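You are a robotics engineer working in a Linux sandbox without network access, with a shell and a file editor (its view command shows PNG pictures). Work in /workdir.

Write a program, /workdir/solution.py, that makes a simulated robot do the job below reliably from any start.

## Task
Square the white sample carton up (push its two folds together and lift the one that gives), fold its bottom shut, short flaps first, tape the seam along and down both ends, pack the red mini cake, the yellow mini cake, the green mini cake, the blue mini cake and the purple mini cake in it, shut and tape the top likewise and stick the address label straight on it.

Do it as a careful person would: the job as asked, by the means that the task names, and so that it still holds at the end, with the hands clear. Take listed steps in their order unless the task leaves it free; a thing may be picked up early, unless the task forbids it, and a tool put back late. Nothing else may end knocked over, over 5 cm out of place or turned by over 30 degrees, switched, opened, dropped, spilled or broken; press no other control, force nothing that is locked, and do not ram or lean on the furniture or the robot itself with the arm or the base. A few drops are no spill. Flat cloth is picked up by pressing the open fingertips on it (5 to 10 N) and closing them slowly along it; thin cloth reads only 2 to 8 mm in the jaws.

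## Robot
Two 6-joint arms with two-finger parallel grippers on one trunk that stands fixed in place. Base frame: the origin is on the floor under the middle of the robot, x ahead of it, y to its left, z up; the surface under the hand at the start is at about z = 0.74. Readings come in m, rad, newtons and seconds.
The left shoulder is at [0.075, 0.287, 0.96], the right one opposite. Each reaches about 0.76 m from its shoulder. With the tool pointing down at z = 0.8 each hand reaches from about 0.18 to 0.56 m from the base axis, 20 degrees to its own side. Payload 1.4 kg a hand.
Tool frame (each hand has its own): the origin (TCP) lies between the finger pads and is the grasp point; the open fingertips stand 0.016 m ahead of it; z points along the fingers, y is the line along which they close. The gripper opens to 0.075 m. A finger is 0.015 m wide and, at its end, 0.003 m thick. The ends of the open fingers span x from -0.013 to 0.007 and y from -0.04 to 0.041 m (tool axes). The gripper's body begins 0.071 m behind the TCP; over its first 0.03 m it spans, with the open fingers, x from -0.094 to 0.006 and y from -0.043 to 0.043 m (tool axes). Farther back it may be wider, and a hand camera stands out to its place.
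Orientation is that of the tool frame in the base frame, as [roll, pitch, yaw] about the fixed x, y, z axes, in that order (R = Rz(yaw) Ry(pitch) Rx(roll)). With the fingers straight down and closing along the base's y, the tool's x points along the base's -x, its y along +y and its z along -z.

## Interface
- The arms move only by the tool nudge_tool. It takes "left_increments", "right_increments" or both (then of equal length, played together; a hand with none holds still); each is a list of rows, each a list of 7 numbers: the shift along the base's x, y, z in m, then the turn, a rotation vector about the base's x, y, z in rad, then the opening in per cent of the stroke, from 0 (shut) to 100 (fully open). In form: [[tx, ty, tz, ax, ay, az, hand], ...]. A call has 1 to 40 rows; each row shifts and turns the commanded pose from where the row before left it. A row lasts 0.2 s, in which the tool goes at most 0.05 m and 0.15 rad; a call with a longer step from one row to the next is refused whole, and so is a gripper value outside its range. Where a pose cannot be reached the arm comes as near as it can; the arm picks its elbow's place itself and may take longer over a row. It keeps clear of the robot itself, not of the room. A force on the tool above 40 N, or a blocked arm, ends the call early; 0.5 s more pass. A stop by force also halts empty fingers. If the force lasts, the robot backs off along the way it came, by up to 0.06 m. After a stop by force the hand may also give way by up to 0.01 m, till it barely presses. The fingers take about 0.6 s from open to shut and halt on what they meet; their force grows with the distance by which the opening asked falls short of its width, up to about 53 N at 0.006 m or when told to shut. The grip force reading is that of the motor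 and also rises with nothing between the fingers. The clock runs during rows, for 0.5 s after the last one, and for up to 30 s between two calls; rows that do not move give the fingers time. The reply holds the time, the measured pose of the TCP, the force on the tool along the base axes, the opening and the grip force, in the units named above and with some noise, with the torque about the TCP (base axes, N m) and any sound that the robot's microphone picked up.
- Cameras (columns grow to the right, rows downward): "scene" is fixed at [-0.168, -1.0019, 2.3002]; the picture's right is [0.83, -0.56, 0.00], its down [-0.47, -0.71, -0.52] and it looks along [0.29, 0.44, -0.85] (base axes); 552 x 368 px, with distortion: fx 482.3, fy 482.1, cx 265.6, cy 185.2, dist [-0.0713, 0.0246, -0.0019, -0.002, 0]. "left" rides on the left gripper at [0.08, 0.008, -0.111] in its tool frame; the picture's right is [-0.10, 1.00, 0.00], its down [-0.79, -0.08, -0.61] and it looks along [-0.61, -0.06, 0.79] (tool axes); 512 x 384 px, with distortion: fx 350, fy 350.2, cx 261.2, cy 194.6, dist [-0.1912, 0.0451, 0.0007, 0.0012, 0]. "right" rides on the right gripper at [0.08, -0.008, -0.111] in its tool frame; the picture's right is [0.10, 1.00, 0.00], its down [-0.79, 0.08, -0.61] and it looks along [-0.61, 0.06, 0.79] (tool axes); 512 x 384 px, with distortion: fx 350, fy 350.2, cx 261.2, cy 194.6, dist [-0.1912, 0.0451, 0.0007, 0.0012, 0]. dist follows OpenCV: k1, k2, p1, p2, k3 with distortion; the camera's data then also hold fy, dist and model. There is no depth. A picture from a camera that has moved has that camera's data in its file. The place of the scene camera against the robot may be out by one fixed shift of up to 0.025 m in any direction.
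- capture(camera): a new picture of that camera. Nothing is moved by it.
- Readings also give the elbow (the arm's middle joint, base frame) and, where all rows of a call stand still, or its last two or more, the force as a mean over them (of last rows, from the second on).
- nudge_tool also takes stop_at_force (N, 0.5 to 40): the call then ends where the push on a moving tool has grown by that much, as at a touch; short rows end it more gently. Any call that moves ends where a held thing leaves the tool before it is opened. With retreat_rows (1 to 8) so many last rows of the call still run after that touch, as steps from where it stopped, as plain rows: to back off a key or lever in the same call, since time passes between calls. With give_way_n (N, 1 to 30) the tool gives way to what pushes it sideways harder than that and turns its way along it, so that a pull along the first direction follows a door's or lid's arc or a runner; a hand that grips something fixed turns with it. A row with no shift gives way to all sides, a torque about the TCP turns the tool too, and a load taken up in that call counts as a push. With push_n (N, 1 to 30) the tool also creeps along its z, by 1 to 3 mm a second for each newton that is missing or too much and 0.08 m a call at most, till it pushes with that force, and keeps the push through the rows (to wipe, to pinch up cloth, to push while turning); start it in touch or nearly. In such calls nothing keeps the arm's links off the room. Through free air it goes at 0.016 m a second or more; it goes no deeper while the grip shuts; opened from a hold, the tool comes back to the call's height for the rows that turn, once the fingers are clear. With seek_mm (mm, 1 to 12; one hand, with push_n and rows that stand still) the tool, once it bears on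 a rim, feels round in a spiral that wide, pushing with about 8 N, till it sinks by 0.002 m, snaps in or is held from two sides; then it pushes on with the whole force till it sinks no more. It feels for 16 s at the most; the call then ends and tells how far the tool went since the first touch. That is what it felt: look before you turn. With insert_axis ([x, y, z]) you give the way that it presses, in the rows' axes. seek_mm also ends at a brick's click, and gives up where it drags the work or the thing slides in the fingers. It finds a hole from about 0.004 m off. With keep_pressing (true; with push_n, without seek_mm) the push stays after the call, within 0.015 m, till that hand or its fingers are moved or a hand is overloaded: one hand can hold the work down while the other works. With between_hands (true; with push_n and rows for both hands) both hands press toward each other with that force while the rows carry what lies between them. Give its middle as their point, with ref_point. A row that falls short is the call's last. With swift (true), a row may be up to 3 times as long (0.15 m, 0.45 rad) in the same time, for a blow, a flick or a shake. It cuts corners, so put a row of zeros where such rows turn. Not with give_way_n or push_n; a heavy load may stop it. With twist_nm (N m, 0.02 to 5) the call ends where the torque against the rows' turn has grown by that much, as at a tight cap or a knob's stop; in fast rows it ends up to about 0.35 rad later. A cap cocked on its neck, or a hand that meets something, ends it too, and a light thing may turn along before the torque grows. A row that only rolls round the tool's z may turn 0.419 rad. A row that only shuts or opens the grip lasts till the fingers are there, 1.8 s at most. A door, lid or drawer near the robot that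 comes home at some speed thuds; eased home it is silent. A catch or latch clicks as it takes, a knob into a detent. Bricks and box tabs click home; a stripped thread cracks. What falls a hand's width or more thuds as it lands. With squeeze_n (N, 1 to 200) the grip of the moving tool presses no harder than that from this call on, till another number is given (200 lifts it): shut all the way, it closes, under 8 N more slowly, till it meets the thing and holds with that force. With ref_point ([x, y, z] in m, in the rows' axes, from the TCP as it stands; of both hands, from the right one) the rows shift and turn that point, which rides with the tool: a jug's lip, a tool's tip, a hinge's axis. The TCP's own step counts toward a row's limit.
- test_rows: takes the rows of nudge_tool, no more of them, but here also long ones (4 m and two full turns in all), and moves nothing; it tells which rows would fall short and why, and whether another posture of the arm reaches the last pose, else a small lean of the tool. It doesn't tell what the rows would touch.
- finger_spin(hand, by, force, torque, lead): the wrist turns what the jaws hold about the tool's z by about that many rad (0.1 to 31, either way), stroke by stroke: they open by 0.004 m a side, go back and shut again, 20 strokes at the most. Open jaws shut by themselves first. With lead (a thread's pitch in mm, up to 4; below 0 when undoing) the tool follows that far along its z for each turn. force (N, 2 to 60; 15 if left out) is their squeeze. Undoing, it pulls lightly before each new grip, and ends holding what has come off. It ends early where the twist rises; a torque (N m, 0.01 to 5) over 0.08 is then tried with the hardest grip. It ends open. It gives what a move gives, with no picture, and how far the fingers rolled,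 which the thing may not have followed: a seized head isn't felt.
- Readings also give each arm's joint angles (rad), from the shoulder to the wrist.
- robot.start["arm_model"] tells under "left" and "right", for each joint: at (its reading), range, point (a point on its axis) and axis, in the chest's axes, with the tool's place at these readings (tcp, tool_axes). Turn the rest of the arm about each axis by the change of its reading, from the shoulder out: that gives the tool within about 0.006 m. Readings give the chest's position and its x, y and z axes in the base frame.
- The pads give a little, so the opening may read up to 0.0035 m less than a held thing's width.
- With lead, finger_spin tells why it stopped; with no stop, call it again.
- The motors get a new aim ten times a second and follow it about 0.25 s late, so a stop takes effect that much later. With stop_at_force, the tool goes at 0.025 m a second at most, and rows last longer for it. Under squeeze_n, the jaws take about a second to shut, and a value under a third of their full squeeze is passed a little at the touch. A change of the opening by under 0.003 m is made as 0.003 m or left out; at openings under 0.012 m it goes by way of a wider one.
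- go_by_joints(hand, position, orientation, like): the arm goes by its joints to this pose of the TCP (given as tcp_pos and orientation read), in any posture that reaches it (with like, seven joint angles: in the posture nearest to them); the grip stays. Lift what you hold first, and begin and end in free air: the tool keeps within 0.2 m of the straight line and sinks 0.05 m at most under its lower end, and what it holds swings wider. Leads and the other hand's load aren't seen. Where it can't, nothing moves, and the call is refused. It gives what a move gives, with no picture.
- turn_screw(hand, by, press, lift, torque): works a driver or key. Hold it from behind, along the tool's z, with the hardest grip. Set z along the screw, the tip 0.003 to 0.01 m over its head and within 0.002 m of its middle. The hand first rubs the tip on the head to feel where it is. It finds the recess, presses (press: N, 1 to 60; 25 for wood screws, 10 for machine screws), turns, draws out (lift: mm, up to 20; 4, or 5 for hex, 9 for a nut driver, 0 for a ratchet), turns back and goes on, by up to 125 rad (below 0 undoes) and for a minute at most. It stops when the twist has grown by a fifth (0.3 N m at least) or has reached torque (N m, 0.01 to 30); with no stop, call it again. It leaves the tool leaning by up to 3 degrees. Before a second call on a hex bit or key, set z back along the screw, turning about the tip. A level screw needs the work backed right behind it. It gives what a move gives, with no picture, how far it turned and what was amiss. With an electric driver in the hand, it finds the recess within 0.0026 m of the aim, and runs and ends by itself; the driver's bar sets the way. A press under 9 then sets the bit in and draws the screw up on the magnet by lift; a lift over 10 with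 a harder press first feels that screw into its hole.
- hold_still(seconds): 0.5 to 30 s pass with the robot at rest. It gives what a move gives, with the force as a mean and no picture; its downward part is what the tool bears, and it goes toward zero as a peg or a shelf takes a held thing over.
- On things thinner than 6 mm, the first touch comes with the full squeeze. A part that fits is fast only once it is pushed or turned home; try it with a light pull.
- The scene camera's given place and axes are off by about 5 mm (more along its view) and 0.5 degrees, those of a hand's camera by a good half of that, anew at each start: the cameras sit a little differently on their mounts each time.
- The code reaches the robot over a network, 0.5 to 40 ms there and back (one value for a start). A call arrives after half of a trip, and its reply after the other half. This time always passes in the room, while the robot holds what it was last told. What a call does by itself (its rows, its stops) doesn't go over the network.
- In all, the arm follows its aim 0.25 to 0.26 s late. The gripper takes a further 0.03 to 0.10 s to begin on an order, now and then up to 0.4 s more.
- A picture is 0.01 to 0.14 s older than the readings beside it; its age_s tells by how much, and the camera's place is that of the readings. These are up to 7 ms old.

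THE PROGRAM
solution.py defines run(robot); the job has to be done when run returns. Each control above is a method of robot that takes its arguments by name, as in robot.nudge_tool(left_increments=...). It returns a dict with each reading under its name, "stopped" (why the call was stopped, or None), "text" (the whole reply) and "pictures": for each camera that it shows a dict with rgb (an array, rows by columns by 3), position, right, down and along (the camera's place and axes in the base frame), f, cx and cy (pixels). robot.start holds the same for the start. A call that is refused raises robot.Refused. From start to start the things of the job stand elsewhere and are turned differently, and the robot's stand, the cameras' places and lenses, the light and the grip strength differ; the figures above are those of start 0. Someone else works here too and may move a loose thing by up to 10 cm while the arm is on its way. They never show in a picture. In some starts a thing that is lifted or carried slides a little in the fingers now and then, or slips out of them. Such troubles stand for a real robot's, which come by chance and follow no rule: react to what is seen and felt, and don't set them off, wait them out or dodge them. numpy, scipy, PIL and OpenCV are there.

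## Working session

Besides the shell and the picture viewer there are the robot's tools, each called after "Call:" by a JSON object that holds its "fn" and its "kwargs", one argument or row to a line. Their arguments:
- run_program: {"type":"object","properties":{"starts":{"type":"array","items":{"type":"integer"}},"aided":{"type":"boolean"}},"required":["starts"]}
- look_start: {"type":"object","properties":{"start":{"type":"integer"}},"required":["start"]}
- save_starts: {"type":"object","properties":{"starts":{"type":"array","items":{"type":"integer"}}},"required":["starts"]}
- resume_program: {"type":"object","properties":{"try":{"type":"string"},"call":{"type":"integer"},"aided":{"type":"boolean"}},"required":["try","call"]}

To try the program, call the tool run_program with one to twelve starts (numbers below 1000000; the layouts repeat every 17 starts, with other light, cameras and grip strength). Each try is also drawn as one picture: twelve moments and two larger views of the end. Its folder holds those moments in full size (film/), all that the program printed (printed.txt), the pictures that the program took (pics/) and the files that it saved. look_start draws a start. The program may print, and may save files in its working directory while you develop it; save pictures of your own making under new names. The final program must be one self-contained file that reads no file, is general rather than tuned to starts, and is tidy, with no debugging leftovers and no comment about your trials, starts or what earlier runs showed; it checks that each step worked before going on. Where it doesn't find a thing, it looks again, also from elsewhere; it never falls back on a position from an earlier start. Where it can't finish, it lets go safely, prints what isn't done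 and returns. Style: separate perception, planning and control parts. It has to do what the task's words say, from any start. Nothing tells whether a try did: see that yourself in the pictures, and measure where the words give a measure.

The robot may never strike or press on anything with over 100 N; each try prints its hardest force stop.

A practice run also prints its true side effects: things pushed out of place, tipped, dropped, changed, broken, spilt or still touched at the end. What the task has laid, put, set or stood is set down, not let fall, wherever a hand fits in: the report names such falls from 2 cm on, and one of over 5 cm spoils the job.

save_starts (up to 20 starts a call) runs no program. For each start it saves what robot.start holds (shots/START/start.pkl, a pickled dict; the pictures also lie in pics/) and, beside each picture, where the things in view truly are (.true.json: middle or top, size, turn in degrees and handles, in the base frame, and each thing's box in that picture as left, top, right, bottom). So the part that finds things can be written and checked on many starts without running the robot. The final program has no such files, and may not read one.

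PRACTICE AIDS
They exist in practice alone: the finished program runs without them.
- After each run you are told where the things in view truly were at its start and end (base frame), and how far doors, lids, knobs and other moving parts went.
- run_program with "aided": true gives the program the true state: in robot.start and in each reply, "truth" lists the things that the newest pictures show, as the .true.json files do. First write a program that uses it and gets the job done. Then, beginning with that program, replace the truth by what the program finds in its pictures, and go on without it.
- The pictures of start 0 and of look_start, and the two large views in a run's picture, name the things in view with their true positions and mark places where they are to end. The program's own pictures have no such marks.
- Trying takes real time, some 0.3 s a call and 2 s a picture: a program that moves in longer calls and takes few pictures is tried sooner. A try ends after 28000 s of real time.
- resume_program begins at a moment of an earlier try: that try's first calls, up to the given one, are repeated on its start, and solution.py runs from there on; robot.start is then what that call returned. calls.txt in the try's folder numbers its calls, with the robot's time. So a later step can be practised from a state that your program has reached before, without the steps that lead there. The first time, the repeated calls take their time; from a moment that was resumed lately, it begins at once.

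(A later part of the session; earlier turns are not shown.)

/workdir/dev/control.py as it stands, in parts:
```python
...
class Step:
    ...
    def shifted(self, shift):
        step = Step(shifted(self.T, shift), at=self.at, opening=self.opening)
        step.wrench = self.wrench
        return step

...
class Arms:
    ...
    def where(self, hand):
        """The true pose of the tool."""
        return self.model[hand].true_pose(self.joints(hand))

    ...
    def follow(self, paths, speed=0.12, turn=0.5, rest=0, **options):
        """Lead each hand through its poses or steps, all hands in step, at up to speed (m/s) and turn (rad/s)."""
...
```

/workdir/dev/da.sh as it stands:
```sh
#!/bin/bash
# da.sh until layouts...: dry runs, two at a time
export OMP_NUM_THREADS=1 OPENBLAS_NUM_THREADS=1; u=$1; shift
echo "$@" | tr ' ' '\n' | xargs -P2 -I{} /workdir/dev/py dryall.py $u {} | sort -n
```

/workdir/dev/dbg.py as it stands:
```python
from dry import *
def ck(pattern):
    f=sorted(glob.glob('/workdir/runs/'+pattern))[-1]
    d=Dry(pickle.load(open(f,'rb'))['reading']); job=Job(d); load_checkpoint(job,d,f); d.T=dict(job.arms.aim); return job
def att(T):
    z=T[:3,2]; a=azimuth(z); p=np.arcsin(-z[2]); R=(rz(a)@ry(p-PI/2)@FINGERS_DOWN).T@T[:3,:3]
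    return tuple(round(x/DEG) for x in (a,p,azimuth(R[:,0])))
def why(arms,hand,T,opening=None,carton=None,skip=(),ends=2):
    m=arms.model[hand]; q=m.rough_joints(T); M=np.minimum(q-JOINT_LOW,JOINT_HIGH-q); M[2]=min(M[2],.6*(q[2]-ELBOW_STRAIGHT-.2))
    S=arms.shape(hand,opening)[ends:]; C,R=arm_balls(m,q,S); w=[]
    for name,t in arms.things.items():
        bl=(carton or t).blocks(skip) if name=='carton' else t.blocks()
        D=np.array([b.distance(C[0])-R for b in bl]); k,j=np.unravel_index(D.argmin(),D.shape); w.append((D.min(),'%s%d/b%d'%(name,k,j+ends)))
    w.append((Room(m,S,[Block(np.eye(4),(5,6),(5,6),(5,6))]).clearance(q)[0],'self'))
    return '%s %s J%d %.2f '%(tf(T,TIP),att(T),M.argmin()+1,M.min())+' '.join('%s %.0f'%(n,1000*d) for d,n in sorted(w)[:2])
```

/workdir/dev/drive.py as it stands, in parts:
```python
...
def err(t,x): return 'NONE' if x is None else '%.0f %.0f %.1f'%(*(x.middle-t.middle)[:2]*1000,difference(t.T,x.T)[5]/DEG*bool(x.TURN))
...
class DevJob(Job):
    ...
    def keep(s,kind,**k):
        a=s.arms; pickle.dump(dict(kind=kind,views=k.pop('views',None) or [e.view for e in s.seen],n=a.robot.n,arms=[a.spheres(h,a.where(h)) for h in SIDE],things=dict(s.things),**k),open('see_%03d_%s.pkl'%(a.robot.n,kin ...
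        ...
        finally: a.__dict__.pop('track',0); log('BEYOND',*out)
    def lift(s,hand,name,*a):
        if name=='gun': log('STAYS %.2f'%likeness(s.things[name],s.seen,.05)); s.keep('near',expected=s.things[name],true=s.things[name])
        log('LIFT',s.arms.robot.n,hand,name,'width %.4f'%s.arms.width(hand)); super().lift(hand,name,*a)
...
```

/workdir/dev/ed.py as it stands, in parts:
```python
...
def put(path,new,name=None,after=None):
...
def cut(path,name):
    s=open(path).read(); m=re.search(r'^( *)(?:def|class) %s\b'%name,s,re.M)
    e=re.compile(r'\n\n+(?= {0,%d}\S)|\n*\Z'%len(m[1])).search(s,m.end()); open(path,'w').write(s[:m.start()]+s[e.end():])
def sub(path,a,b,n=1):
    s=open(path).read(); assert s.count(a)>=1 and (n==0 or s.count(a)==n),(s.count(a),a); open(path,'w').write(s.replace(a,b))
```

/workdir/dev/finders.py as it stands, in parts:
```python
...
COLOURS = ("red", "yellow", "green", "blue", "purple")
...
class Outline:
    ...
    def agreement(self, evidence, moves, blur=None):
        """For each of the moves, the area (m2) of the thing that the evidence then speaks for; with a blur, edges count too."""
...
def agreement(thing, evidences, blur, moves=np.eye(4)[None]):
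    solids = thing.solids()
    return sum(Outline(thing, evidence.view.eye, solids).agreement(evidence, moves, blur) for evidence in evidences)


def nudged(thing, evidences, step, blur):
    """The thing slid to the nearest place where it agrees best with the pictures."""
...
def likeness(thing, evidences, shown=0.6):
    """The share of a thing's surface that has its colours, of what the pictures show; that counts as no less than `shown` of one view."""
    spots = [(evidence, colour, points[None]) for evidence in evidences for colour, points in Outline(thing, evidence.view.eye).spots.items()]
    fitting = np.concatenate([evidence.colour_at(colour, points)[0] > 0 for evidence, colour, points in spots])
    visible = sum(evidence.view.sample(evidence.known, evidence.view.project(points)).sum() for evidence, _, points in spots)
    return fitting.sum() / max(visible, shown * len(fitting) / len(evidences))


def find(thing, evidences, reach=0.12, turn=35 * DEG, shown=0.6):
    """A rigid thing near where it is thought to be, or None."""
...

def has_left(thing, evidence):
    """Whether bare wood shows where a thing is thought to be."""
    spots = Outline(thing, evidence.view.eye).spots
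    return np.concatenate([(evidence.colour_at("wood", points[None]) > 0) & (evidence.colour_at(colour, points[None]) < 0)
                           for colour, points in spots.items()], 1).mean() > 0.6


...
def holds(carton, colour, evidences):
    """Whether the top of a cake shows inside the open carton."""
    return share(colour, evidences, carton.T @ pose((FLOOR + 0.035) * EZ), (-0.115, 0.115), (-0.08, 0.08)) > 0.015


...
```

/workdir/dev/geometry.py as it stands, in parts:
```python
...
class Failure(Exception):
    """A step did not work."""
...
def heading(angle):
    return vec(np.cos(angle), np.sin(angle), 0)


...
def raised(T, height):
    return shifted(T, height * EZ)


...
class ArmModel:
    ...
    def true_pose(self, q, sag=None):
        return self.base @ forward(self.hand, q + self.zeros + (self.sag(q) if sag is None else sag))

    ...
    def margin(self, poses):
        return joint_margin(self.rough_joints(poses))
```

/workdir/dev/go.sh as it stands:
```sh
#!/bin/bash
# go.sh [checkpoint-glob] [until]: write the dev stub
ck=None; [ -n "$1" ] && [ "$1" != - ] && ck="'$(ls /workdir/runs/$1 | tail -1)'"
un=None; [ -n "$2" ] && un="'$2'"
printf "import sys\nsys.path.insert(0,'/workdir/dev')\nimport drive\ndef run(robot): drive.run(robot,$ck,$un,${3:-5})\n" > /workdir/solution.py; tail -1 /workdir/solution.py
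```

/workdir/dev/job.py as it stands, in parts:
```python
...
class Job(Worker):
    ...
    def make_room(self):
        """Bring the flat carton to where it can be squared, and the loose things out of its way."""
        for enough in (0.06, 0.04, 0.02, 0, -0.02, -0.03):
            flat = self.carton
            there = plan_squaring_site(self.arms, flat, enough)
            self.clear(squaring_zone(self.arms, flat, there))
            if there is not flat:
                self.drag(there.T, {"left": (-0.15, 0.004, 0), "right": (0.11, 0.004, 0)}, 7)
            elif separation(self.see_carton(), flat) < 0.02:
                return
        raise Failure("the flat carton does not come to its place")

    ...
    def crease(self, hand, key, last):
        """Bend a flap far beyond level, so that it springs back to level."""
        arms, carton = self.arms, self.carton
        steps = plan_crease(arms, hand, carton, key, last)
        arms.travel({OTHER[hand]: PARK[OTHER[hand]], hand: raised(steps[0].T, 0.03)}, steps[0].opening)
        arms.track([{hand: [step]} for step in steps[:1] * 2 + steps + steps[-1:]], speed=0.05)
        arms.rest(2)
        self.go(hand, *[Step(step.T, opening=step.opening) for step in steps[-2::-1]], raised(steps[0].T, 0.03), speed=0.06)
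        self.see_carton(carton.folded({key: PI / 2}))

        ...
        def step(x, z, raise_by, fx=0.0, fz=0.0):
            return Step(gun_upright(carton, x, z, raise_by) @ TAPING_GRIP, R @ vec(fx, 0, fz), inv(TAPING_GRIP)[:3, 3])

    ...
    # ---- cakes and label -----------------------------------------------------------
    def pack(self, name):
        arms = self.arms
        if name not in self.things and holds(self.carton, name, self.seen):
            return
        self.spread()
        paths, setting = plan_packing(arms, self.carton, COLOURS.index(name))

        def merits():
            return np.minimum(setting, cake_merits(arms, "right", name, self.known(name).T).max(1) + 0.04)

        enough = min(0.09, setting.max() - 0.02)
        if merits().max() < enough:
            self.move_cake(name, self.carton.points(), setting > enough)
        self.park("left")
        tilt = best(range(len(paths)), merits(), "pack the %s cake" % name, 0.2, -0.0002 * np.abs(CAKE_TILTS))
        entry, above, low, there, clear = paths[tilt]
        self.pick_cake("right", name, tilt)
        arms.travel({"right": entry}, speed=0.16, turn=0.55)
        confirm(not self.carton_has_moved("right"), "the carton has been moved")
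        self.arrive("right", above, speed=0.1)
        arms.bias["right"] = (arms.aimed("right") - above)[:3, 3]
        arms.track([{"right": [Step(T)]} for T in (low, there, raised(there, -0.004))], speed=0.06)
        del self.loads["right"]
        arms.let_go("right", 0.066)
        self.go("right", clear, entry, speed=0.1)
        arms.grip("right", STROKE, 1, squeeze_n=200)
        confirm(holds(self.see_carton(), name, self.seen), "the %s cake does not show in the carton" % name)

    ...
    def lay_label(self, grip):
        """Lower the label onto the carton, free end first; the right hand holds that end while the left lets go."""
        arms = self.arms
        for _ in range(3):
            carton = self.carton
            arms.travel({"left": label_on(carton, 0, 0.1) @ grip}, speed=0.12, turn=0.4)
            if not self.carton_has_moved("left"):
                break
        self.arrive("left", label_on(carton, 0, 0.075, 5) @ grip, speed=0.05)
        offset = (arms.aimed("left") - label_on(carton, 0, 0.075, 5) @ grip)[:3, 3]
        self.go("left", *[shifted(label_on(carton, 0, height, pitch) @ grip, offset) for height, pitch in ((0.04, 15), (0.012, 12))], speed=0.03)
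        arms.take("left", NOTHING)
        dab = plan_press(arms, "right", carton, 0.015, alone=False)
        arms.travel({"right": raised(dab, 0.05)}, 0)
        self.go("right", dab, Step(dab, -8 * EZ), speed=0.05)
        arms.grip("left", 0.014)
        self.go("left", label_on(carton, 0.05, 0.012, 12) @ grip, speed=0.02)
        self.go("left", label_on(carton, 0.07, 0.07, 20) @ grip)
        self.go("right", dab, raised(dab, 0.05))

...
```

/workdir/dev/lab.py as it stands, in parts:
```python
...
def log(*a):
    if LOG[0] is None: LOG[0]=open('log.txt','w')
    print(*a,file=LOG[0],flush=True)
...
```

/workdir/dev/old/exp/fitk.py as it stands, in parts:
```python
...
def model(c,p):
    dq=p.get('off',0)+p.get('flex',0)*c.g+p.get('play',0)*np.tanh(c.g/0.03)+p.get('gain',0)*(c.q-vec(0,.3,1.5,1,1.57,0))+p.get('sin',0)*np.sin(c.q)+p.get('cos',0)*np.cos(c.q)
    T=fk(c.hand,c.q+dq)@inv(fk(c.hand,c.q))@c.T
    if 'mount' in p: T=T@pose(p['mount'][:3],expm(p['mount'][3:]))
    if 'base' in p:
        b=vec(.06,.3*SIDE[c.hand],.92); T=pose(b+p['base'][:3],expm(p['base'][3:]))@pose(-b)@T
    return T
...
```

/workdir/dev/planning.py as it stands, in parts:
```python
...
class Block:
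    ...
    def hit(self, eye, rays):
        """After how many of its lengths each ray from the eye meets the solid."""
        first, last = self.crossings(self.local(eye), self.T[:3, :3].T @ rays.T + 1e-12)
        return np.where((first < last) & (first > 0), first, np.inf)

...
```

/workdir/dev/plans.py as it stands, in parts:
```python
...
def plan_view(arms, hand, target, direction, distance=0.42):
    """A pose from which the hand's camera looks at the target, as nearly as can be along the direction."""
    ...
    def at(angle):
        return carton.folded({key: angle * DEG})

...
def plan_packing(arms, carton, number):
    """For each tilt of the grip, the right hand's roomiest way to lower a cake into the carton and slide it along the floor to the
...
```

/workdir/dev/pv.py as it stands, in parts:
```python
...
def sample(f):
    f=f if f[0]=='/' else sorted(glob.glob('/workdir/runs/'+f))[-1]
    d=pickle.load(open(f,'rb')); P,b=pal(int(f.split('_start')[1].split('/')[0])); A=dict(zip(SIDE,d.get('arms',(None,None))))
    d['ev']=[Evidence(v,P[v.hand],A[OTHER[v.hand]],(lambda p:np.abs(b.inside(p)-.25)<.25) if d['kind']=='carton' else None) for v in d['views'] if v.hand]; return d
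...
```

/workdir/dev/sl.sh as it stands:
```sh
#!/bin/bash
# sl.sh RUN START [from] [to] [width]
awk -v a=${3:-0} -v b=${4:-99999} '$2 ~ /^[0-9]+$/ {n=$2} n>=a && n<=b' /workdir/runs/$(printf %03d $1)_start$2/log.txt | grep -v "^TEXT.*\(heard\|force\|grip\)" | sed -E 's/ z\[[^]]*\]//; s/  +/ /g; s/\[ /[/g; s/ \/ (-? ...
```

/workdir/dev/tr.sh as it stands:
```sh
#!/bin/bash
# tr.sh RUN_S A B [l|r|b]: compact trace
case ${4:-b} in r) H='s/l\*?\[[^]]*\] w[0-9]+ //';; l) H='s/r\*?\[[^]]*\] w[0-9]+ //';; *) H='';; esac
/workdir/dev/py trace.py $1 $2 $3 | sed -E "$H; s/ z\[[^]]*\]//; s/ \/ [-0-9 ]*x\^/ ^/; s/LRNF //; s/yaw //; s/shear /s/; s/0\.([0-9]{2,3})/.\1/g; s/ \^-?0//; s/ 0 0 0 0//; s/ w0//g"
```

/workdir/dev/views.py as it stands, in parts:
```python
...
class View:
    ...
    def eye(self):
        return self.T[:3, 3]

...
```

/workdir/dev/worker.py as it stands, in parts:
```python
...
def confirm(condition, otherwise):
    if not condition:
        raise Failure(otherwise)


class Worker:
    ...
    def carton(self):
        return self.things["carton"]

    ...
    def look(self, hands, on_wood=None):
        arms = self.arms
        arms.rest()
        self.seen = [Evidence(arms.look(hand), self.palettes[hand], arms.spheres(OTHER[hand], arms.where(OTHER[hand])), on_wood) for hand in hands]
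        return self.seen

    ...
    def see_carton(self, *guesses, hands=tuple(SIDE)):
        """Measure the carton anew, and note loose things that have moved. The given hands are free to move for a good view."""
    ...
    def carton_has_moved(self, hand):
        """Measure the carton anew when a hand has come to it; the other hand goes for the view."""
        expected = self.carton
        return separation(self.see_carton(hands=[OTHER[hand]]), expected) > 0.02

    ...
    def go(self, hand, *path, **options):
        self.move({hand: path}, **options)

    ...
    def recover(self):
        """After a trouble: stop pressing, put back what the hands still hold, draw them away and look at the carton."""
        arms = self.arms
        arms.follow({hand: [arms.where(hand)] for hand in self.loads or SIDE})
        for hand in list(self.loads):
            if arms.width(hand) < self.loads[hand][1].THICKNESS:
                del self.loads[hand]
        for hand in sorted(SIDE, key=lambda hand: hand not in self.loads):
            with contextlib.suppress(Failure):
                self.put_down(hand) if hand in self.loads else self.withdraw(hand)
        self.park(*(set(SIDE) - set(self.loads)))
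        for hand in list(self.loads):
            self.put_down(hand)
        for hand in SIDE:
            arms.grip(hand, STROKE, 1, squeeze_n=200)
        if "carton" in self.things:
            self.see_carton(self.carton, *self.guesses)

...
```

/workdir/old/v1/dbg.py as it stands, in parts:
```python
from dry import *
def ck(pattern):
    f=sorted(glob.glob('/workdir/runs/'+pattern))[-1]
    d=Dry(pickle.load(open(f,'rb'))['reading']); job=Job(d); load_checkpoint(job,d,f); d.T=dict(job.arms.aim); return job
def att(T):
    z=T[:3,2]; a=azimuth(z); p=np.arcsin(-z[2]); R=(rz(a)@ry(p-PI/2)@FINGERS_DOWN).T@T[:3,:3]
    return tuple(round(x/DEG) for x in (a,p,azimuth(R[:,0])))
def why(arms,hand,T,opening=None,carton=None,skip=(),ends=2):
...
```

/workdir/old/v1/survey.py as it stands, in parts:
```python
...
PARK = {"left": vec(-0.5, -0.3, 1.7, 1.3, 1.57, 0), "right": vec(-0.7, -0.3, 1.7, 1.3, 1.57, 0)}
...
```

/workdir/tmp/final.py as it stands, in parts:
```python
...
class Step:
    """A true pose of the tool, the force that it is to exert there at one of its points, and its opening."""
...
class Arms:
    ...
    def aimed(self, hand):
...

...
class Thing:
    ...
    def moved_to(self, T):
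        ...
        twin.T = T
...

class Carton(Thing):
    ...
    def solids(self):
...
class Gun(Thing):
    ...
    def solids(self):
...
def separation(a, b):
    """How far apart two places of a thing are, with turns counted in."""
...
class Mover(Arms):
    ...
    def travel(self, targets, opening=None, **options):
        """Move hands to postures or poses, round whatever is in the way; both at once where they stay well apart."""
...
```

View /workdir/runs/072_start146/film.png

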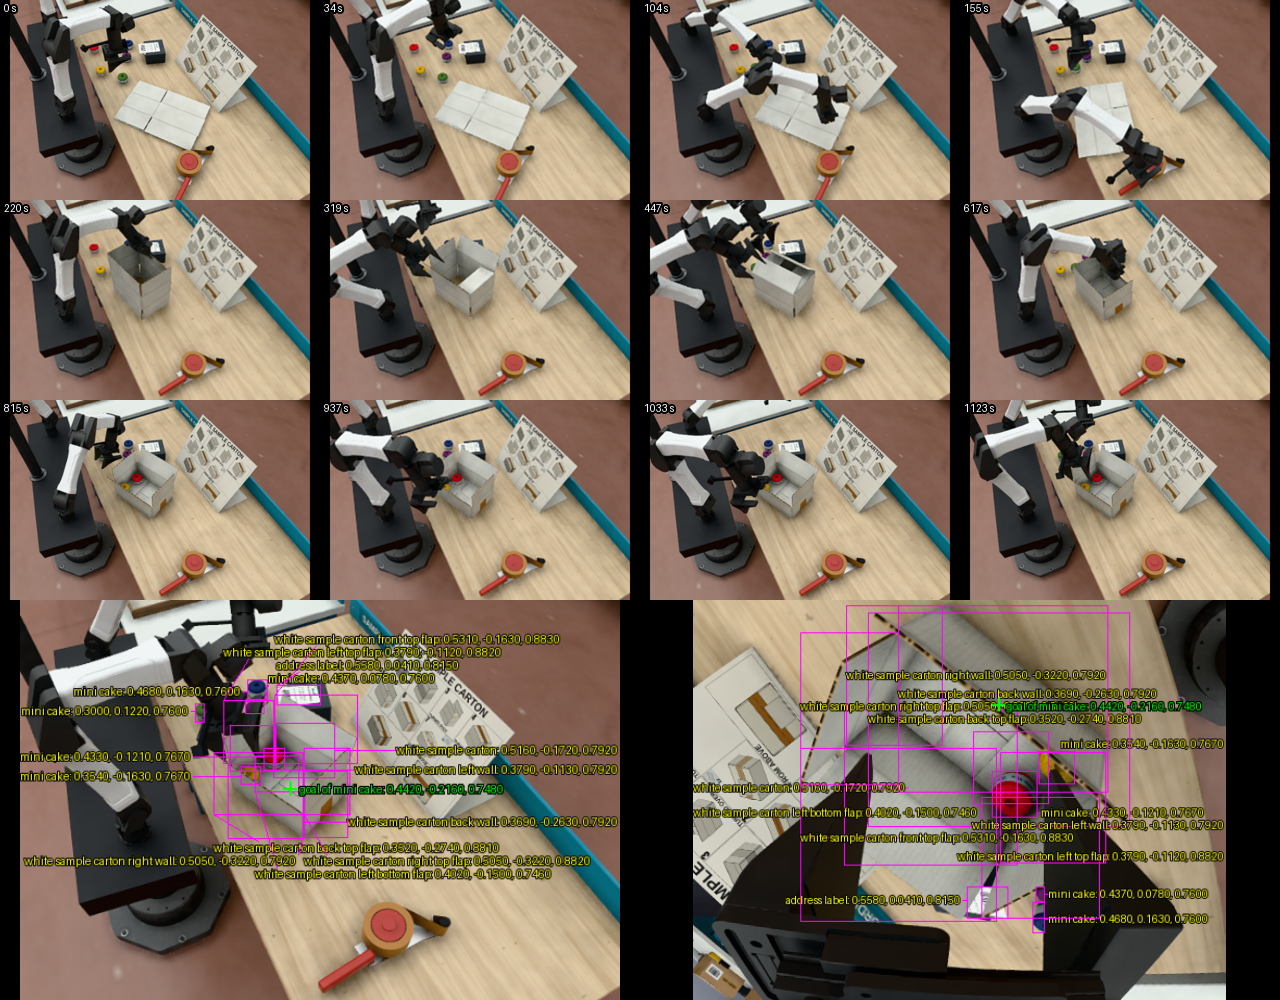

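```bash
cd /workdir/dev; ./sl.sh 72 146 384 426; ./tr.sh 72_146 392 412 b | cut -c1-200; ls ../runs/072_start146/see_39* ../runs/072_start146/see_4[0-3]*; ls ../runs/072_start146/pics | grep scene; cat pv.py
```

```text
384 pack [.437 -.222 .792] -59.4 s0.0 -2 6 -27 -17 off -5 -5 0.0 ERR -3 -5 -0.1 sh-0.2 fl -2 6 1 5
DONE 384 red t=704 real=1380 cpu=120
THING 388 yellow off -1 1 0.0
LIFT 393 right yellow width .0527
399 carton_has_moved [.451 -.215 .792] -51.7 s9.3 -2 14 -31 -21 off 14 7 7.6 like .83 ERR 11 2 7.6 sh9.1 fl -2 14 -3 1
TROUBLE 399 the carton has been moved < pack:367 confirm:21
RECOVER 400
TEXT 402 right hand : row 9 (row 9: the arm would meet the other arm; short by .012 m and .017 rad)
TEXT 405 left hand : row 1 (row 1: the arm would meet the other arm; short by .018 m and 0.0 rad)
TEXT 406 left hand : row 1 (row 1: the arm would meet the other arm; short by .021 m and 0.0 rad)
426 recover [.33 -.029 .792] -72.8 s-1.3 -2 2 -29 -17 off -121 186 -21.0
392 l[280 409 1063] w74 r*[260 9 754] w75 [.44 -.217 .792] -59.2 s0.2 0 0 -28 -22
393 l[280 409 1063] w74 r*[262 10 754] w53 [.44 -.217 .792] -59.2 s0.2 0 0 -28 -22
394 l[280 409 1063] w74 r*[258 6 819] w53 [.44 -.217 .792] -59.2 s0.2 0 0 -28 -22
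395 l[280 409 1063] w74 r*[405 -172 888] w53 [.44 -.217 .792] -59.3 s0.2 0 0 -28 -22
396 l*[358 3 923] w74 r[405 -173 888] w53 [.44 -.217 .792] -59.3 s0.2 0 0 -28 -22
397 l[358 3 923] w74 r[405 -173 888] w53 [.44 -.217 .792] -59.3 s0.2 0 0 -28 -22
401 l[358 3 923] w74 r*[404 -172 885] w53 [.44 -.217 .792] -59.2 s0.2 0 0 -28 -22
402 l[357 3 922] w74 r*[360 -15 885] w53 [.372 -.114 .792] -67.6 s0.2 0 0 -28 -22
403 l*[357 3 922] w74 r[360 -15 885] w53 [.372 -.114 .792] -67.6 s0.2 0 0 -28 -22
404 l*[357 3 922] w74 r[360 -15 885] w53 [.372 -.114 .792] -67.6 s0.2 0 0 -28 -22
405 l*[357 3 922] w74 r[360 -15 885] w53 [.372 -.114 .792] -67.6 s0.2 0 0 -28 -22
406 l*[357 3 922] w74 r[360 -15 885] w53 [.372 -.114 .792] -67.6 s0.2 0 0 -28 -22
407 l*[279 395 1025] w74 r[360 -15 885] w53 [.372 -.114 .792] -67.8 s-0.2 0 0 -28 -22
409 l[274 411 1057] w74 r*[274 6 818] w53 [.362 -.06 .792] -68.2 s-0.2 -1 0 -28 -22
411 l[274 411 1057] w74 r*[266 11 780] w52 [.349 -.056 .792] -66.2 s-0.2 0 0 -28 -22
412 l[274 411 1057] w74 r*[264 11 778] w52 [.349 -.056 .792] -66.0 s0.2 0 0 -28 -22
../runs/072_start146/see_399_carton.pkl
../runs/072_start146/see_426_carton.pkl
../runs/072_start146/see_438_carton.pkl
000_scene.json
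000_scene.png
445_scene.json
445_scene.png
489_scene.json
489_scene.png
536_scene.json
536_scene.png
585_scene.json
585_scene.png
631_scene.json
631_scene.png
680_scene.json
680_scene.png
"""perception evaluation helpers"""
from drive import *
import finders as F
def surveys(): return sorted(glob.glob('/workdir/runs/067*/see_052*'))+sorted(glob.glob('/workdir/runs/045*/see_052*'))
@functools.lru_cache(None)
def pal(start):
    d=pickle.load(open(sorted(glob.glob('/workdir/runs/*_start%d/see_0*_things.pkl'%start))[-1],'rb'))
    return {h:Palette([v for v in d['views'] if v.hand==h]) for h in SIDE},d['true']['bench']
def sample(f):
    f=f if f[0]=='/' else sorted(glob.glob('/workdir/runs/'+f))[-1]
    d=pickle.load(open(f,'rb')); P,b=pal(int(f.split('_start')[1].split('/')[0])); A=dict(zip(SIDE,d.get('arms',(None,None))))
    d['ev']=[Evidence(v,P[v.hand],A[OTHER[v.hand]],(lambda p:np.abs(b.inside(p)-.25)<.25) if d['kind']=='carton' else None) for v in d['views'] if v.hand]; return d
def overlay(e,things,cols=((0,255,0),(0,0,255),(255,0,0)),sc=1.):
    im=e.view.rgb[...,::-1].copy(); im[e.known==0,0]=110; im=cv2.resize(im,None,fx=sc,fy=sc,interpolation=cv2.INTER_AREA if sc<1 else cv2.INTER_CUBIC)
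    for t,c in zip(things,itertools.cycle(cols)):
        if t is None: continue
        for a,b in (e.view.project(Outline(t,e.view.eye).pieces)+.5)*sc-.5:
            if min(a.min(),b.min())>-300: cv2.line(im,tuple(((.8*a+.2*b)*16).astype(int).tolist()),tuple(((.2*a+.8*b)*16).astype(int).tolist()),c,1,cv2.LINE_AA,4)
    return im
def sheet(ims,cols):
    ims=list(ims)
    while len(ims)%cols: ims.append(ims[0]*0)
    cv2.imwrite('/workdir/tmp/m.png',np.vstack([np.hstack(ims[i:i+cols]) for i in range(0,len(ims),cols)]))
```

```bash
cd /workdir/dev; cat > /tmp/t73.py <<'E'
from pv import *
from dbg import *
job=ck('072_start146/ck_384*'); a=job.arms; c=job.carton
def vis(eye,spot):
    P=tf(c.T,np.array([(spot[0]+dx,spot[1]+dy,FLOOR+.04) for dx in np.linspace(-.02,.02,5) for dy in np.linspace(-.02,.02,5)]))
    r=np.min([s.hit(eye,P-eye) for s in c.solids()],0); return (r>1).mean()
spots=[(-.09,.05),(-.09,-.05),(-.03,.05),(-.03,-.05),(.01,0),(.09,-.05),(.09,.05)]
def rep(n,T): eye=tf(T,(.08,0,-.111)); print(n,tf(inv(c.T),eye),[round(vis(eye,s),2) for s in spots])
for hand in SIDE:
    rep('std '+hand,a.aimed(hand))
a.goal={h:Step(a.model[h].true_pose(PARK[h]),opening=STROKE) for h in SIDE}
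for hand in SIDE:
    for tgt,sight in ((c.middle,-EZ),(c.at(0,.06,0),-EZ),(c.at(0,.1,0),-EZ),(c.at(0,.1,0),vec(-.3,0,-1))):
        try: rep(hand,plan_view(a,hand,tgt,sight,.42))
        except Failure as e: print(hand,e)
for k in range(5):
    paths,m=plan_packing(a,c,k)
    for t in np.flatnonzero(m>m.max()-.03): rep('entry %d %d %.2f'%(k,CAKE_TILTS[t],a.model['right'].margin(raised(paths[t][0],.1))),raised(paths[t][0],.1))
E
export OMP_NUM_THREADS=1 OPENBLAS_NUM_THREADS=1; ./py /tmp/t73.py; cat planning.py | sed -n '/^class Room/,$p'
```

```text
std left [-0.338  0.044  0.25 ] [(0.0), (0.0), (0.0), (0.0), (0.0), (0.0), (0.0)]
std right [-0.09  -0.24   0.328] [(1.0), (0.4), (1.0), (0.4), (1.0), (0.4), (1.0)]
left [-0.249 -0.083  0.328] [(0.0), (0.0), (0.6), (0.6), (1.0), (1.0), (1.0)]
left [-0.249 -0.023  0.328] [(0.0), (0.0), (0.6), (0.6), (1.0), (1.0), (1.0)]
left [-0.219 -0.044  0.328] [(0.0), (0.0), (1.0), (1.0), (1.0), (1.0), (1.0)]
left [-0.255  0.237  0.304] [(0.16), (0.0), (0.04), (0.28), (0.64), (1.0), (0.0)]
right [ 0.079 -0.19   0.366] [(1.0), (0.8), (1.0), (0.8), (1.0), (0.8), (1.0)]
right [ 0.079 -0.13   0.366] [(1.0), (1.0), (1.0), (1.0), (1.0), (1.0), (1.0)]
right [ 0.079 -0.09   0.366] [(1.0), (1.0), (1.0), (1.0), (1.0), (1.0), (1.0)]
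right [ 0.126 -0.063  0.366] [(1.0), (1.0), (1.0), (1.0), (1.0), (0.8), (0.8)]
entry 0 -50 0.51 [ 0.065 -0.071  0.201] [(1.0), (1.0), (1.0), (1.0), (1.0), (1.0), (1.0)]
entry 0 20 0.42 [-0.059 -0.008  0.346] [(1.0), (1.0), (1.0), (1.0), (1.0), (1.0), (1.0)]
entry 1 10 -0.22 [-0.069 -0.03   0.341] [(1.0), (1.0), (1.0), (1.0), (1.0), (1.0), (1.0)]
entry 1 20 -0.24 [-0.068 -0.028  0.34 ] [(1.0), (1.0), (1.0), (1.0), (1.0), (1.0), (1.0)]
entry 2 -20 0.62 [-0.073 -0.096  0.283] [(1.0), (1.0), (1.0), (1.0), (1.0), (1.0), (1.0)]
entry 2 -10 0.19 [ 0.09  -0.027  0.301] [(1.0), (1.0), (1.0), (1.0), (1.0), (1.0), (1.0)]
entry 2 10 0.32 [-0.076  0.021  0.325] [(1.0), (1.0), (1.0), (1.0), (1.0), (1.0), (1.0)]
entry 3 -10 -0.17 [-0.072 -0.028  0.326] [(1.0), (1.0), (1.0), (1.0), (1.0), (1.0), (1.0)]
entry 3 0 -0.08 [ 0.075 -0.032  0.311] [(1.0), (1.0), (1.0), (1.0), (1.0), (1.0), (1.0)]
entry 4 -30 0.17 [-0.084  0.     0.296] [(1.0), (1.0), (1.0), (1.0), (1.0), (1.0), (1.0)]
entry 4 -20 0.06 [-0.082  0.006  0.297] [(1.0), (1.0), (1.0), (1.0), (1.0), (1.0), (1.0)]
class Room:
    """Judges the postures of one arm among the obstacles and beside the other arm."""

    def __init__(self, model, in_hand, blocks, other=None):
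        self.model, self.in_hand, self.blocks, self.other = model, in_hand, blocks, other

    def clearance(self, postures):
        centres, radii = own = arm_balls(self.model, postures, self.in_hand)
        column = np.tile(arm_base(self.model.hand) - vec(0, 0.07)[:, None] * EZ, (len(centres), 1, 1))
        root = np.concatenate([centres[:, -3:], column], 1), vec(0.06, 0.06, 0.06, 0.074, 0.055)
        count = len(self.in_hand)
        gap = np.min([gaps(*own, self.blocks), gaps_between((centres[:, :count], radii[:count]), root), wrist_reach(postures) - 0.08], 0)
        return gap if self.other is None else np.minimum(gap, gaps_between(own, self.other))

    def route(self, start, goal, shunned):
        """Postures that lead from start to goal, if possible well wide of the shunned blocks and of the other arm; or None."""
        def own(postures):
            return arm_balls(self.model, postures, self.in_hand)

        rules = [(self.clearance, 0.025, 0.04), (lambda q: gaps_between(own(q), self.other), 0.05, 0.08)]
        rules += [(lambda q: gaps(*own(q), shunned), 0.05, 0.1)] * bool(shunned)
        return find_route(start, goal, rules, 80) or find_route(start, goal, rules[:1], 600)


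def find_route(start, goal, rules, tries):
    """Postures that lead from start to goal by straight joint moves, or None.
    Each rule has a measure of clearance, how much of it is wanted, and how fast (m/rad) it has to grow from the ends on."""
    ends = np.array([start, goal])
    spares = [measure(ends) - 0.003 for measure, _, _ in rules]

    def free(a, b):
        q = np.linspace(a, b, int(np.abs(b - a).max() / 0.04) + 2)
        from_ends = np.abs(q[:, None] - ends).max(-1)
        return all((measure(q) >= np.minimum(wanted, (spare + growth * from_ends).min(1))).all()
                   for (measure, wanted, growth), spare in zip(rules, spares))

    if free(start, goal):
        return [goal]
    random = np.random.default_rng(0)
    trees = [[start]], [[goal]]
    for k in range(tries):
        centre = start + (goal - start) * random.random() + vec(0, -0.25, -0.1, 0, 0, 0)
        target = np.clip(centre + random.normal(0, min(0.8, 0.2 + k / 200), 6), JOINT_LOW + 0.08, JOINT_HIGH - 0.08)
        target[2] = max(target[2], 0.7)
        reached = []
        for tree in trees:
            path = min(tree, key=lambda path: norm(path[-1] - target))
            for part in (1, 0.4):
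                q = path[-1] + (target - path[-1]) * part
                if free(path[-1], q):
                    tree.append(path + [q])
                    reached += [tree[-1]] * (part == 1)
                    break
        if len(reached) == 2:
            path = reached[0] + reached[1][-2::-1]
            for _ in range(3):
                path = [q for a, b in zip(path, path[1:]) for q in (a, (a + b) / 2)] + [goal]
                short, k = [start], 0
                while k < len(path) - 1:
                    k = next(j for j in range(len(path) - 1, k, -1) if j == k + 1 or free(path[k], path[j]))
                    short.append(path[k])
                path = short
            return path[1:]
    return None
```

```bash
cd /workdir/dev; cat > /tmp/e73.py <<'E'
from ed import *
put('finders.py','''
def has_moved(thing, evidences):
    """Whether the pictures speak clearly for another place of a large thing than the one where it is thought to be."""
    found = find(thing, evidences, shown=0.2) or thing
    return separation(found, thing) > 0.025 and agreement(found, evidences, 3) > 1.08 * agreement(nudged(thing, evidences, 0.002, 3), evidences, 3)
''',after='has_left')
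cut('worker.py','carton_has_moved')
sub('job.py','''            if not self.carton_has_moved("left"):''','''            if separation(self.see_carton(hands=["right"]), carton) < 0.02:''')
sub('job.py','''        arms.travel({"right": entry}, speed=0.16, turn=0.55)
        confirm(not self.carton_has_moved("right"), "the carton has been moved")
''','''        confirm(not has_moved(self.carton, self.look_inside()), "the carton has been moved")
        arms.travel({"right": entry}, speed=0.16, turn=0.55)
''')
sub('job.py','''        confirm(holds(self.see_carton(), name, self.seen), "the %s cake does not show in the carton" % name)''','''        self.see_carton()
        confirm(self.is_packed(name), "the %s cake does not show in the carton" % name)''')
sub('job.py','''if name not in self.things and holds(self.carton, name, self.seen):''','''if name not in self.things and self.is_packed(name):''')
sub('job.py','''    def pack(self, name):''','''    def look_inside(self):
        self.arms.travel({"right": plan_view(self.arms, "right", self.carton.at(0, 0.05, 0), -EZ)}, speed=0.16, turn=0.55)
        return self.look(["right"])

    def is_packed(self, name):
        return holds(self.carton, name, self.seen) or holds(self.carton, name, self.look_inside())

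    def pack(self, name):''')
sub('worker.py','''                del self.loads[hand]
        for hand in sorted(''','''                del self.loads[hand]
            elif self.loads[hand][0] in COLOURS:
                arms.go(hand, raised(arms.where(hand), max(0, TABLE_Z + 0.24 - arms.where(hand)[2, 3])))
        for hand in sorted(''')
put('control.py','''
    def track(self, legs, free=np.eye(3), gain=0.6, meanwhile=None, sliding=False, **options):
        """Follow legs of steps, one leg a call, and make up along the free directions for where the tools fall short.
        Another hand may take plain steps meanwhile. If sliding, what is between the fingers may leave them."""
        for leg in legs:
            for hand in leg:
                self.bias[hand] = self.bias[hand] @ np.transpose(free) @ free
            paths = {**{hand: [step.shifted(self.bias[hand]) for step in steps] for hand, steps in leg.items()}, **(meanwhile or {})}
            stop = self.follow(paths, **options)
            if sliding and "left the tool" in str(stop):
                stop = self.follow(paths, **options)
            if stop:
                raise Failure("an arm was stopped: %s" % stop)
            for hand, steps in leg.items():
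                short = tf(steps[-1].T, steps[-1].at) - tf(self.where(hand), steps[-1].at)
                self.bias[hand] = np.clip(self.bias[hand] + gain * (short @ np.transpose(free)) @ free, -0.03, 0.03)
''')
sub('job.py',"steps + steps[-1:]], speed=0.05)","steps + steps[-1:]], sliding=True, speed=0.05)")
sub('drive.py',"    def lift(s,hand",'''    def look_inside(s):
        ev=super().look_inside(); c=s.carton; x=find(c,ev,shown=.2); s.keep('inside',expected=c,true=c)
        log('INSIDE',s.arms.robot.n,err(c,x),'like %.2f'%likeness(x or c,ev,.2)); return ev
    def lift(s,hand''')
E
./py /tmp/e73.py; sed -n 1,30p dry.py; ./tr.sh 72_136 160 169 r
```

```text
"""dry run of the job against an ideal robot and world: python dry.py LAYOUT|CHECKPOINT [until] [noise]"""
from drive import *
import drive, lab
class Dry:
    class Refused(Exception): pass
    def __init__(s,start):
        s.r={k:v for k,v in start.items() if k!='truth'}; s.r['pictures']=pickle.load(open('/workdir/shots/3/start.pkl','rb'))['pictures']; s.start=s.r; s.t=0; s.n=0
        s.T={h:forward(h,np.delete(s.r[h+'_joint angles'],2)) for h in SIDE}; s.truth={}; s.cakes=[]; s.all_cakes={}
    def reply(s):
        r=dict(s.r); r['stopped']=None; r['text']=''; r['time']=s.t; s.n+=1
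        for h in SIDE:
            r[h+'_joint angles']=np.insert(inverse(h,s.T[h]),2,0); r[h+'_tcp_pos']=s.T[h][:3,3]; r[h+'_orientation']=Rotation.from_matrix(s.T[h][:3,:3]).as_euler('xyz')
        return r
    def nudge_tool(s,**k):
        n=0
        for h in SIDE:
            for row in k.get(h+'_increments',[]):
                assert norm(row[:3])<=.05 and norm(row[3:6])<=.15, row
                s.T[h]=moved(s.T[h],np.array(row[:6]))
            n=max(n,len(k.get(h+'_increments',[])))
        s.t+=n*.2+.5; return s.reply()
    def go_by_joints(s,hand,position,orientation,like=None):
        s.T[hand]=pose(position,Rotation.from_euler('xyz',orientation).as_matrix()); s.t+=2; return s.reply()
    def hold_still(s,seconds): s.t+=seconds; return s.reply()
    def capture(s,camera): return s.reply()
class DryJob(Job):
    noise=0
    def jitter(s,c):
        return c.moved_to(turned(shifted(c.T,np.r_[s.rnd.normal(0,s.noise*.01,2),0]),rz(s.rnd.normal(0,s.noise*3*DEG)),c.T[:3,3]))
    def look(s,hands,on_wood=None): s.arms.rest(); s.pics+=len(hands); return []
160 r*[532 -292 969] w61 [.438 -.216 .876] -59.2 s2.7 0 58 -28 -22
161 r*[532 -290 966] w61 [.438 -.216 .876] -59.2 s2.7 0 58 -28 -22
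162 r*[532 -290 963] w61 [.438 -.216 .876] -59.2 s2.7 0 58 -28 -22
163 r*[529 -282 936] w70 [.436 -.214 .876] -59.0 s2.6 0 80 -28 -22
164 r*[530 -281 919] w70 [.436 -.213 .876] -59.0 s2.2 0 98 -28 -22
165 r*[526 -276 901] w63 [.436 -.214 .876] -58.8 s2.3 0 115 -28 -22
166 r*[526 -277 888] w47 [.437 -.214 .876] -59.2 s2.7 0 130 -28 -22
167 r*[528 -279 889] w39 [.436 -.212 .876] -59.2 s3.2 0 135 -28 -22 stopped in row 2 (right hand): the held thing left the tool; the commanded pose is now the measured one
169 r*[528 -279 889] w37 [.435 -.211 .876] -59.3 s2.8 0 137 -28 -22
```

```bash
cd /workdir/dev; sed -n 37,80p dry.py | cut -c1-220
```

```text
def dry(what,until=None,noise=0.,seed=0,verbose=True):
    os.makedirs('/workdir/tmp/dry',exist_ok=True); os.chdir('/workdir/tmp/dry')
    W.find_carton=lambda guesses,ev: guesses[0] if sys._getframe(2).f_code.co_name in('make_room','slide_to','hold_long_flaps','pack') else job.jitter(guesses[0])
    W.find=lambda t,*a,**k:t; W.likeness=W.stays=J.share=lambda *a:1; W.find_moved=lambda *a:{}; J.holds=lambda *a:True
    J.confirm=W.confirm=lambda *a: None
    low=[]
    def require(merit,what):
        if merit<float(os.environ.get("LOW",.1)): low.append('%s %.2f'%(what,merit))
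    import search, plans
    J.require=W.require=search.require=plans.require=require
    Arms.where=lambda s,h: s.aimed(h) if h in s.goal else s.model[h].true_pose(s.joints(h))
    Arms.width=lambda s,h: .022 if h in job.loads and job.loads[h][0]=='gun' else .05
    if isinstance(what,str):
        d=Dry(pickle.load(open(what,'rb'))['reading']); job=DryJob(d); load_checkpoint(job,d,what); d.T=dict(job.arms.aim)
    else:
        d=Dry(pickle.load(open('/workdir/shots/3/start.pkl','rb'))); job=DryJob(d); job.things.update(what); job.stage=1; job.arms.swing({h:[PARK[h]] for h in SIDE})
    job.noise,job.rnd,job.pics=noise,np.random.default_rng(seed),0; out=[]
    for name,(_,f) in list(zip(NAMES+['home'],job.steps()+[(0,job.return_gun)]))[job.stage:NAMES.index(until)+1 if until else None]:
        t,c=d.t,time.time(); del low[:]
        try: f()
        except Exception as e:
            if verbose: traceback.print_exc()
            out.append('%s FAILED %r %s %s'%(name,e,low,[x.name for x in traceback.extract_tb(e.__traceback__)[1:]])); print(out[-1]) if verbose else 0; break
        if low: out.append('%s: %s'%(name,'; '.join(low)))
        if verbose: print('%-9s %4.0fs cpu %.1f %s'%(name,d.t-t,time.time()-c,'; '.join(low)),flush=True)
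    return job,out,d.t
def layout(k): return pickle.load(open('/workdir/tmp/lay_%d.pkl'%(k%17),'rb'))
if __name__=='__main__':
    a=sys.argv[1:]+[None]*3
    job,_,t=dry(layout(int(a[0])) if a[0].isdigit() else a[0],a[1] if a[1]!='-' else None,float(a[2] or 0)); print('total %.0f s, %d pictures'%(t,job.pics))
```

```bash
cd /workdir/dev; sed -i 's/J.holds=lambda \*a:True/J.holds=lambda *a:True; J.has_moved=lambda *a:False/' dry.py; ./da.sh - 7 12; cat > /tmp/t74.py <<'E'
from pv import *
s=sample('072_start146/see_384_carton*'); c=s['things']['carton']; ev=s['ev'][1:]
t=time.time()
print(has_moved(c,ev),[has_moved(c.moved_to(shifted(c.T,d*heading(a))),ev) for d in (.035,.08) for a in (0,1.5,3,4.5)],time.time()-t)
E
export OMP_NUM_THREADS=1 OPENBLAS_NUM_THREADS=1; ./py /tmp/t74.py; ./go.sh - "" 6
```

```text
7 gun [ 0.59 -0.58] 13 carton [ 0.46 -0.19] -88 1034s bottom: move the tape gun 0.09; slide the carton 0.08; take the tape gun 0.09; wall view 0.02 | yellow: pack the yellow cake 0.09 | top: take the tape gun 0.09
12 gun [ 0.44 -0.74] 6 carton [ 0.45 -0.32] -94 1013s bottom: slide the carton 0.08; wall view 0.02 | yellow: pack the yellow cake 0.09 | green: pack the green cake 0.10
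False [array([ True]), array([ True]), array([ True]), array([ True]), array([ True]), array([ True]), array([ True]), array([ True])] 2.0557658672332764
def run(robot): drive.run(robot,None,None,6)
```

Call:
{"fn": "run_program", "kwargs": {
  "starts": [143,148],
  "aided": true
}}

```text
start 143: the program ran to its end; ended at 1472 s after 835 calls; force stops 0; side effects: none; picture: runs/073_start143/film.png
truly, at the start (base frame, m): white sample carton middle [0.462, -0.197, 0.742], turned -88.0 degrees; mini cake middle [0.514, 0.272, 0.76], turned 101.0 degrees; white sample carton inside top [0.418, -0.198, 0.828], turned -88.0 degrees; mini cake middle [0.694, -0.135, 0.76], turned 163.0 degrees; mini cake middle [0.533, 0.008, 0.76], turned -174.0 degrees; mini cake middle [0.452, 0.108, 0.76], turned -46.0 degrees; mini cake middle [0.412, 0.203, 0.76], turned 156.0 degrees; address label middle [0.631, 0.082, 0.815], turned -91.0 degrees; white sample carton left bottom flap middle [0.372, -0.164, 0.749], turned to 0.0 degrees (shut 90.0, open 0.0); white sample carton front bottom flap middle [0.369, -0.199, 0.742], turned to 0.0 degrees (shut 90.0, open 0.0); white sample carton left wall middle [0.462, -0.162, 0.749], turned to 2.0 degrees (shut 90.0, open 0.0); white sample carton left top flap middle [0.551, -0.159, 0.749], turned to 0.0 degrees (shut 90.0, open 0.0); white sample carton back bottom flap middle [0.373, -0.369, 0.752], turned to 0.0 degrees (shut 90.0, open 0.0); white sample carton front top flap middle [0.556, -0.194, 0.742], turned to 0.0 degrees (shut 90.0, open 0.0); white sample carton back wall middle [0.467, -0.366, 0.752], turned to 178.0 degrees (shut 90.0, open 0.0); white sample carton back top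 flap middle [0.561, -0.364, 0.752], turned to 0.0 degrees (shut 90.0, open 0.0)
truly, at the end (base frame, m): white sample carton middle [0.525, -0.171, 0.792], turned -54.0 degrees; address label middle [0.442, -0.207, 0.845], turned -144.0 degrees; white sample carton back top flap middle [0.421, -0.25, 0.843], turned to 90.2 degrees (shut 90.0, open 0.0); white sample carton back wall middle [0.387, -0.275, 0.792], turned to 91.0 degrees (shut 90.0, open 0.0); white sample carton right top flap middle [0.502, -0.287, 0.839], turned to 90.0 degrees (shut 90.0, open 0.0); white sample carton left top flap middle [0.41, -0.159, 0.839], turned to 90.0 degrees (shut 90.0, open 0.0); white sample carton right wall middle [0.528, -0.321, 0.792], turned to 89.0 degrees (shut 90.0, open 0.0); white sample carton front top flap middle [0.49, -0.196, 0.843], turned to 90.2 degrees (shut 90.0, open 0.0)
truly, parts that move: white sample carton left bottom flap turns from 90 (shut) to 0 (open) degrees: 0 at the start, -0.6 to 101.4 on the way, 89.7 at the end; white sample carton front bottom flap turns from 90 (shut) to 0 (open) degrees: 0 at the start, -53.3 to 90.3 on the way, 90 at the end; white sample carton left wall turns from 90 (shut) to 0 (open) degrees: 2 at the start, 2 to 135 on the way, 89 at the end; white sample carton left top flap turns from 90 (shut) to 0 (open) degrees: 0 at the start, -0.2 to 100 on the way, 90 at the end; white sample carton back bottom flap turns from 90 (shut) to 0 (open) degrees: 0 at the start, -42.7 to 90.3 on the way, 90 at the end; white sample carton front top flap turns from 90 (shut) to 0 (open) degrees: 0 at the start, -52.3 to 90.3 on the way, 90.2 at the end; white sample carton back wall turns from 90 (shut) to 0 (open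) degrees: 178 at the start, 45 to 178 on the way, 91 at the end; white sample carton back top flap turns from 90 (shut) to 0 (open) degrees: 0 at the start, -52.7 to 90.3 on the way, 90.2 at the end
Trouble: the tape does not run along the seam and down both ends.
reached end

start 148: the program ran to its end; ended at 1911 s after 1116 calls; force stops 0; side effects: none; picture: runs/073_start148/film.png
truly, at the start (base frame, m): white sample carton middle [0.446, -0.323, 0.742], turned -95.0 degrees; mini cake middle [0.437, 0.052, 0.76], turned 58.0 degrees; white sample carton inside top [0.402, -0.319, 0.828], turned -95.0 degrees; mini cake middle [0.365, -0.042, 0.76], turned -45.0 degrees; mini cake middle [0.357, -0.129, 0.76], turned -105.0 degrees; mini cake middle [0.522, 0.063, 0.76], turned 106.0 degrees; mini cake middle [0.452, -0.155, 0.76], turned -154.0 degrees; address label middle [0.603, -0.071, 0.815], turned -95.0 degrees; white sample carton left bottom flap middle [0.359, -0.281, 0.749], turned to 0.0 degrees (shut 90.0, open 0.0); white sample carton front bottom flap middle [0.352, -0.315, 0.742], turned to 0.0 degrees (shut 90.0, open 0.0); white sample carton left wall middle [0.449, -0.288, 0.749], turned to 2.0 degrees (shut 90.0, open 0.0); white sample carton left top flap middle [0.539, -0.296, 0.749], turned to 0.0 degrees (shut 90.0, open 0.0); white sample carton front top flap middle [0.539, -0.331, 0.742], turned to 0.0 degrees (shut 90.0, open 0.0); white sample carton back bottom flap middle [0.338, -0.485, 0.752], turned to 0.0 degrees (shut 90.0, open 0.0); white sample carton back wall middle [0.432, -0.492, 0.752], turned to 178.0 degrees (shut 90.0, open 0.0); label feeder middle [0.629, -0.073, 0.777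], turned -95.0 degrees
truly, at the end (base frame, m): white sample carton middle [0.491, -0.22, 0.792], turned -44.0 degrees; address label middle [0.416, -0.267, 0.845], turned -138.0 degrees; white sample carton back top flap middle [0.4, -0.313, 0.843], turned to 90.0 degrees (shut 90.0, open 0.0); white sample carton back wall middle [0.369, -0.344, 0.793], turned to 90.0 degrees (shut 90.0, open 0.0); white sample carton left top flap middle [0.374, -0.227, 0.839], turned to 89.8 degrees (shut 90.0, open 0.0); white sample carton right top flap middle [0.486, -0.337, 0.839], turned to 89.8 degrees (shut 90.0, open 0.0); white sample carton front top flap middle [0.461, -0.251, 0.843], turned to 90.0 degrees (shut 90.0, open 0.0); white sample carton left wall middle [0.343, -0.197, 0.793], turned to 90.0 degrees (shut 90.0, open 0.0); white sample carton right wall middle [0.517, -0.367, 0.793], turned to 90.0 degrees (shut 90.0, open 0.0)
truly, parts that move: white sample carton left bottom flap turns from 90 (shut) to 0 (open) degrees: 0 at the start, -0.2 to 95.6 on the way, 89.7 at the end; white sample carton front bottom flap turns from 90 (shut) to 0 (open) degrees: 0 at the start, -52.4 to 90.3 on the way, 90 at the end; white sample carton left wall turns from 90 (shut) to 0 (open) degrees: 2 at the start, 2 to 135 on the way, 90 at the end; white sample carton left top flap turns from 90 (shut) to 0 (open) degrees: 0 at the start, -1.1 to 97.1 on the way, 89.8 at the end; white sample carton front top flap turns from 90 (shut) to 0 (open) degrees: 0 at the start, -52.9 to 90.3 on the way, 90 at the end; white sample carton back bottom flap turns from 90 (shut) to 0 (open) degrees: 0 at the start, -42.8 to 90.3 on the way, 90 at the end; white sample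 carton back wall turns from 90 (shut) to 0 (open) degrees: 178 at the start, 45 to 178 on the way, 90 at the end; white sample carton back top flap turns from 90 (shut) to 0 (open) degrees: 0 at the start, -51.9 to 90.3 on the way, 90 at the end
Trouble: the tape gun has lost touch with the carton.
Trouble: the carton has not tipped over.
Trouble: the label does not show on the carton.
Trouble: the label does not show on the carton.
Trouble: the label does not show on the carton.
Trouble: the label does not show on the carton.
reached end
```

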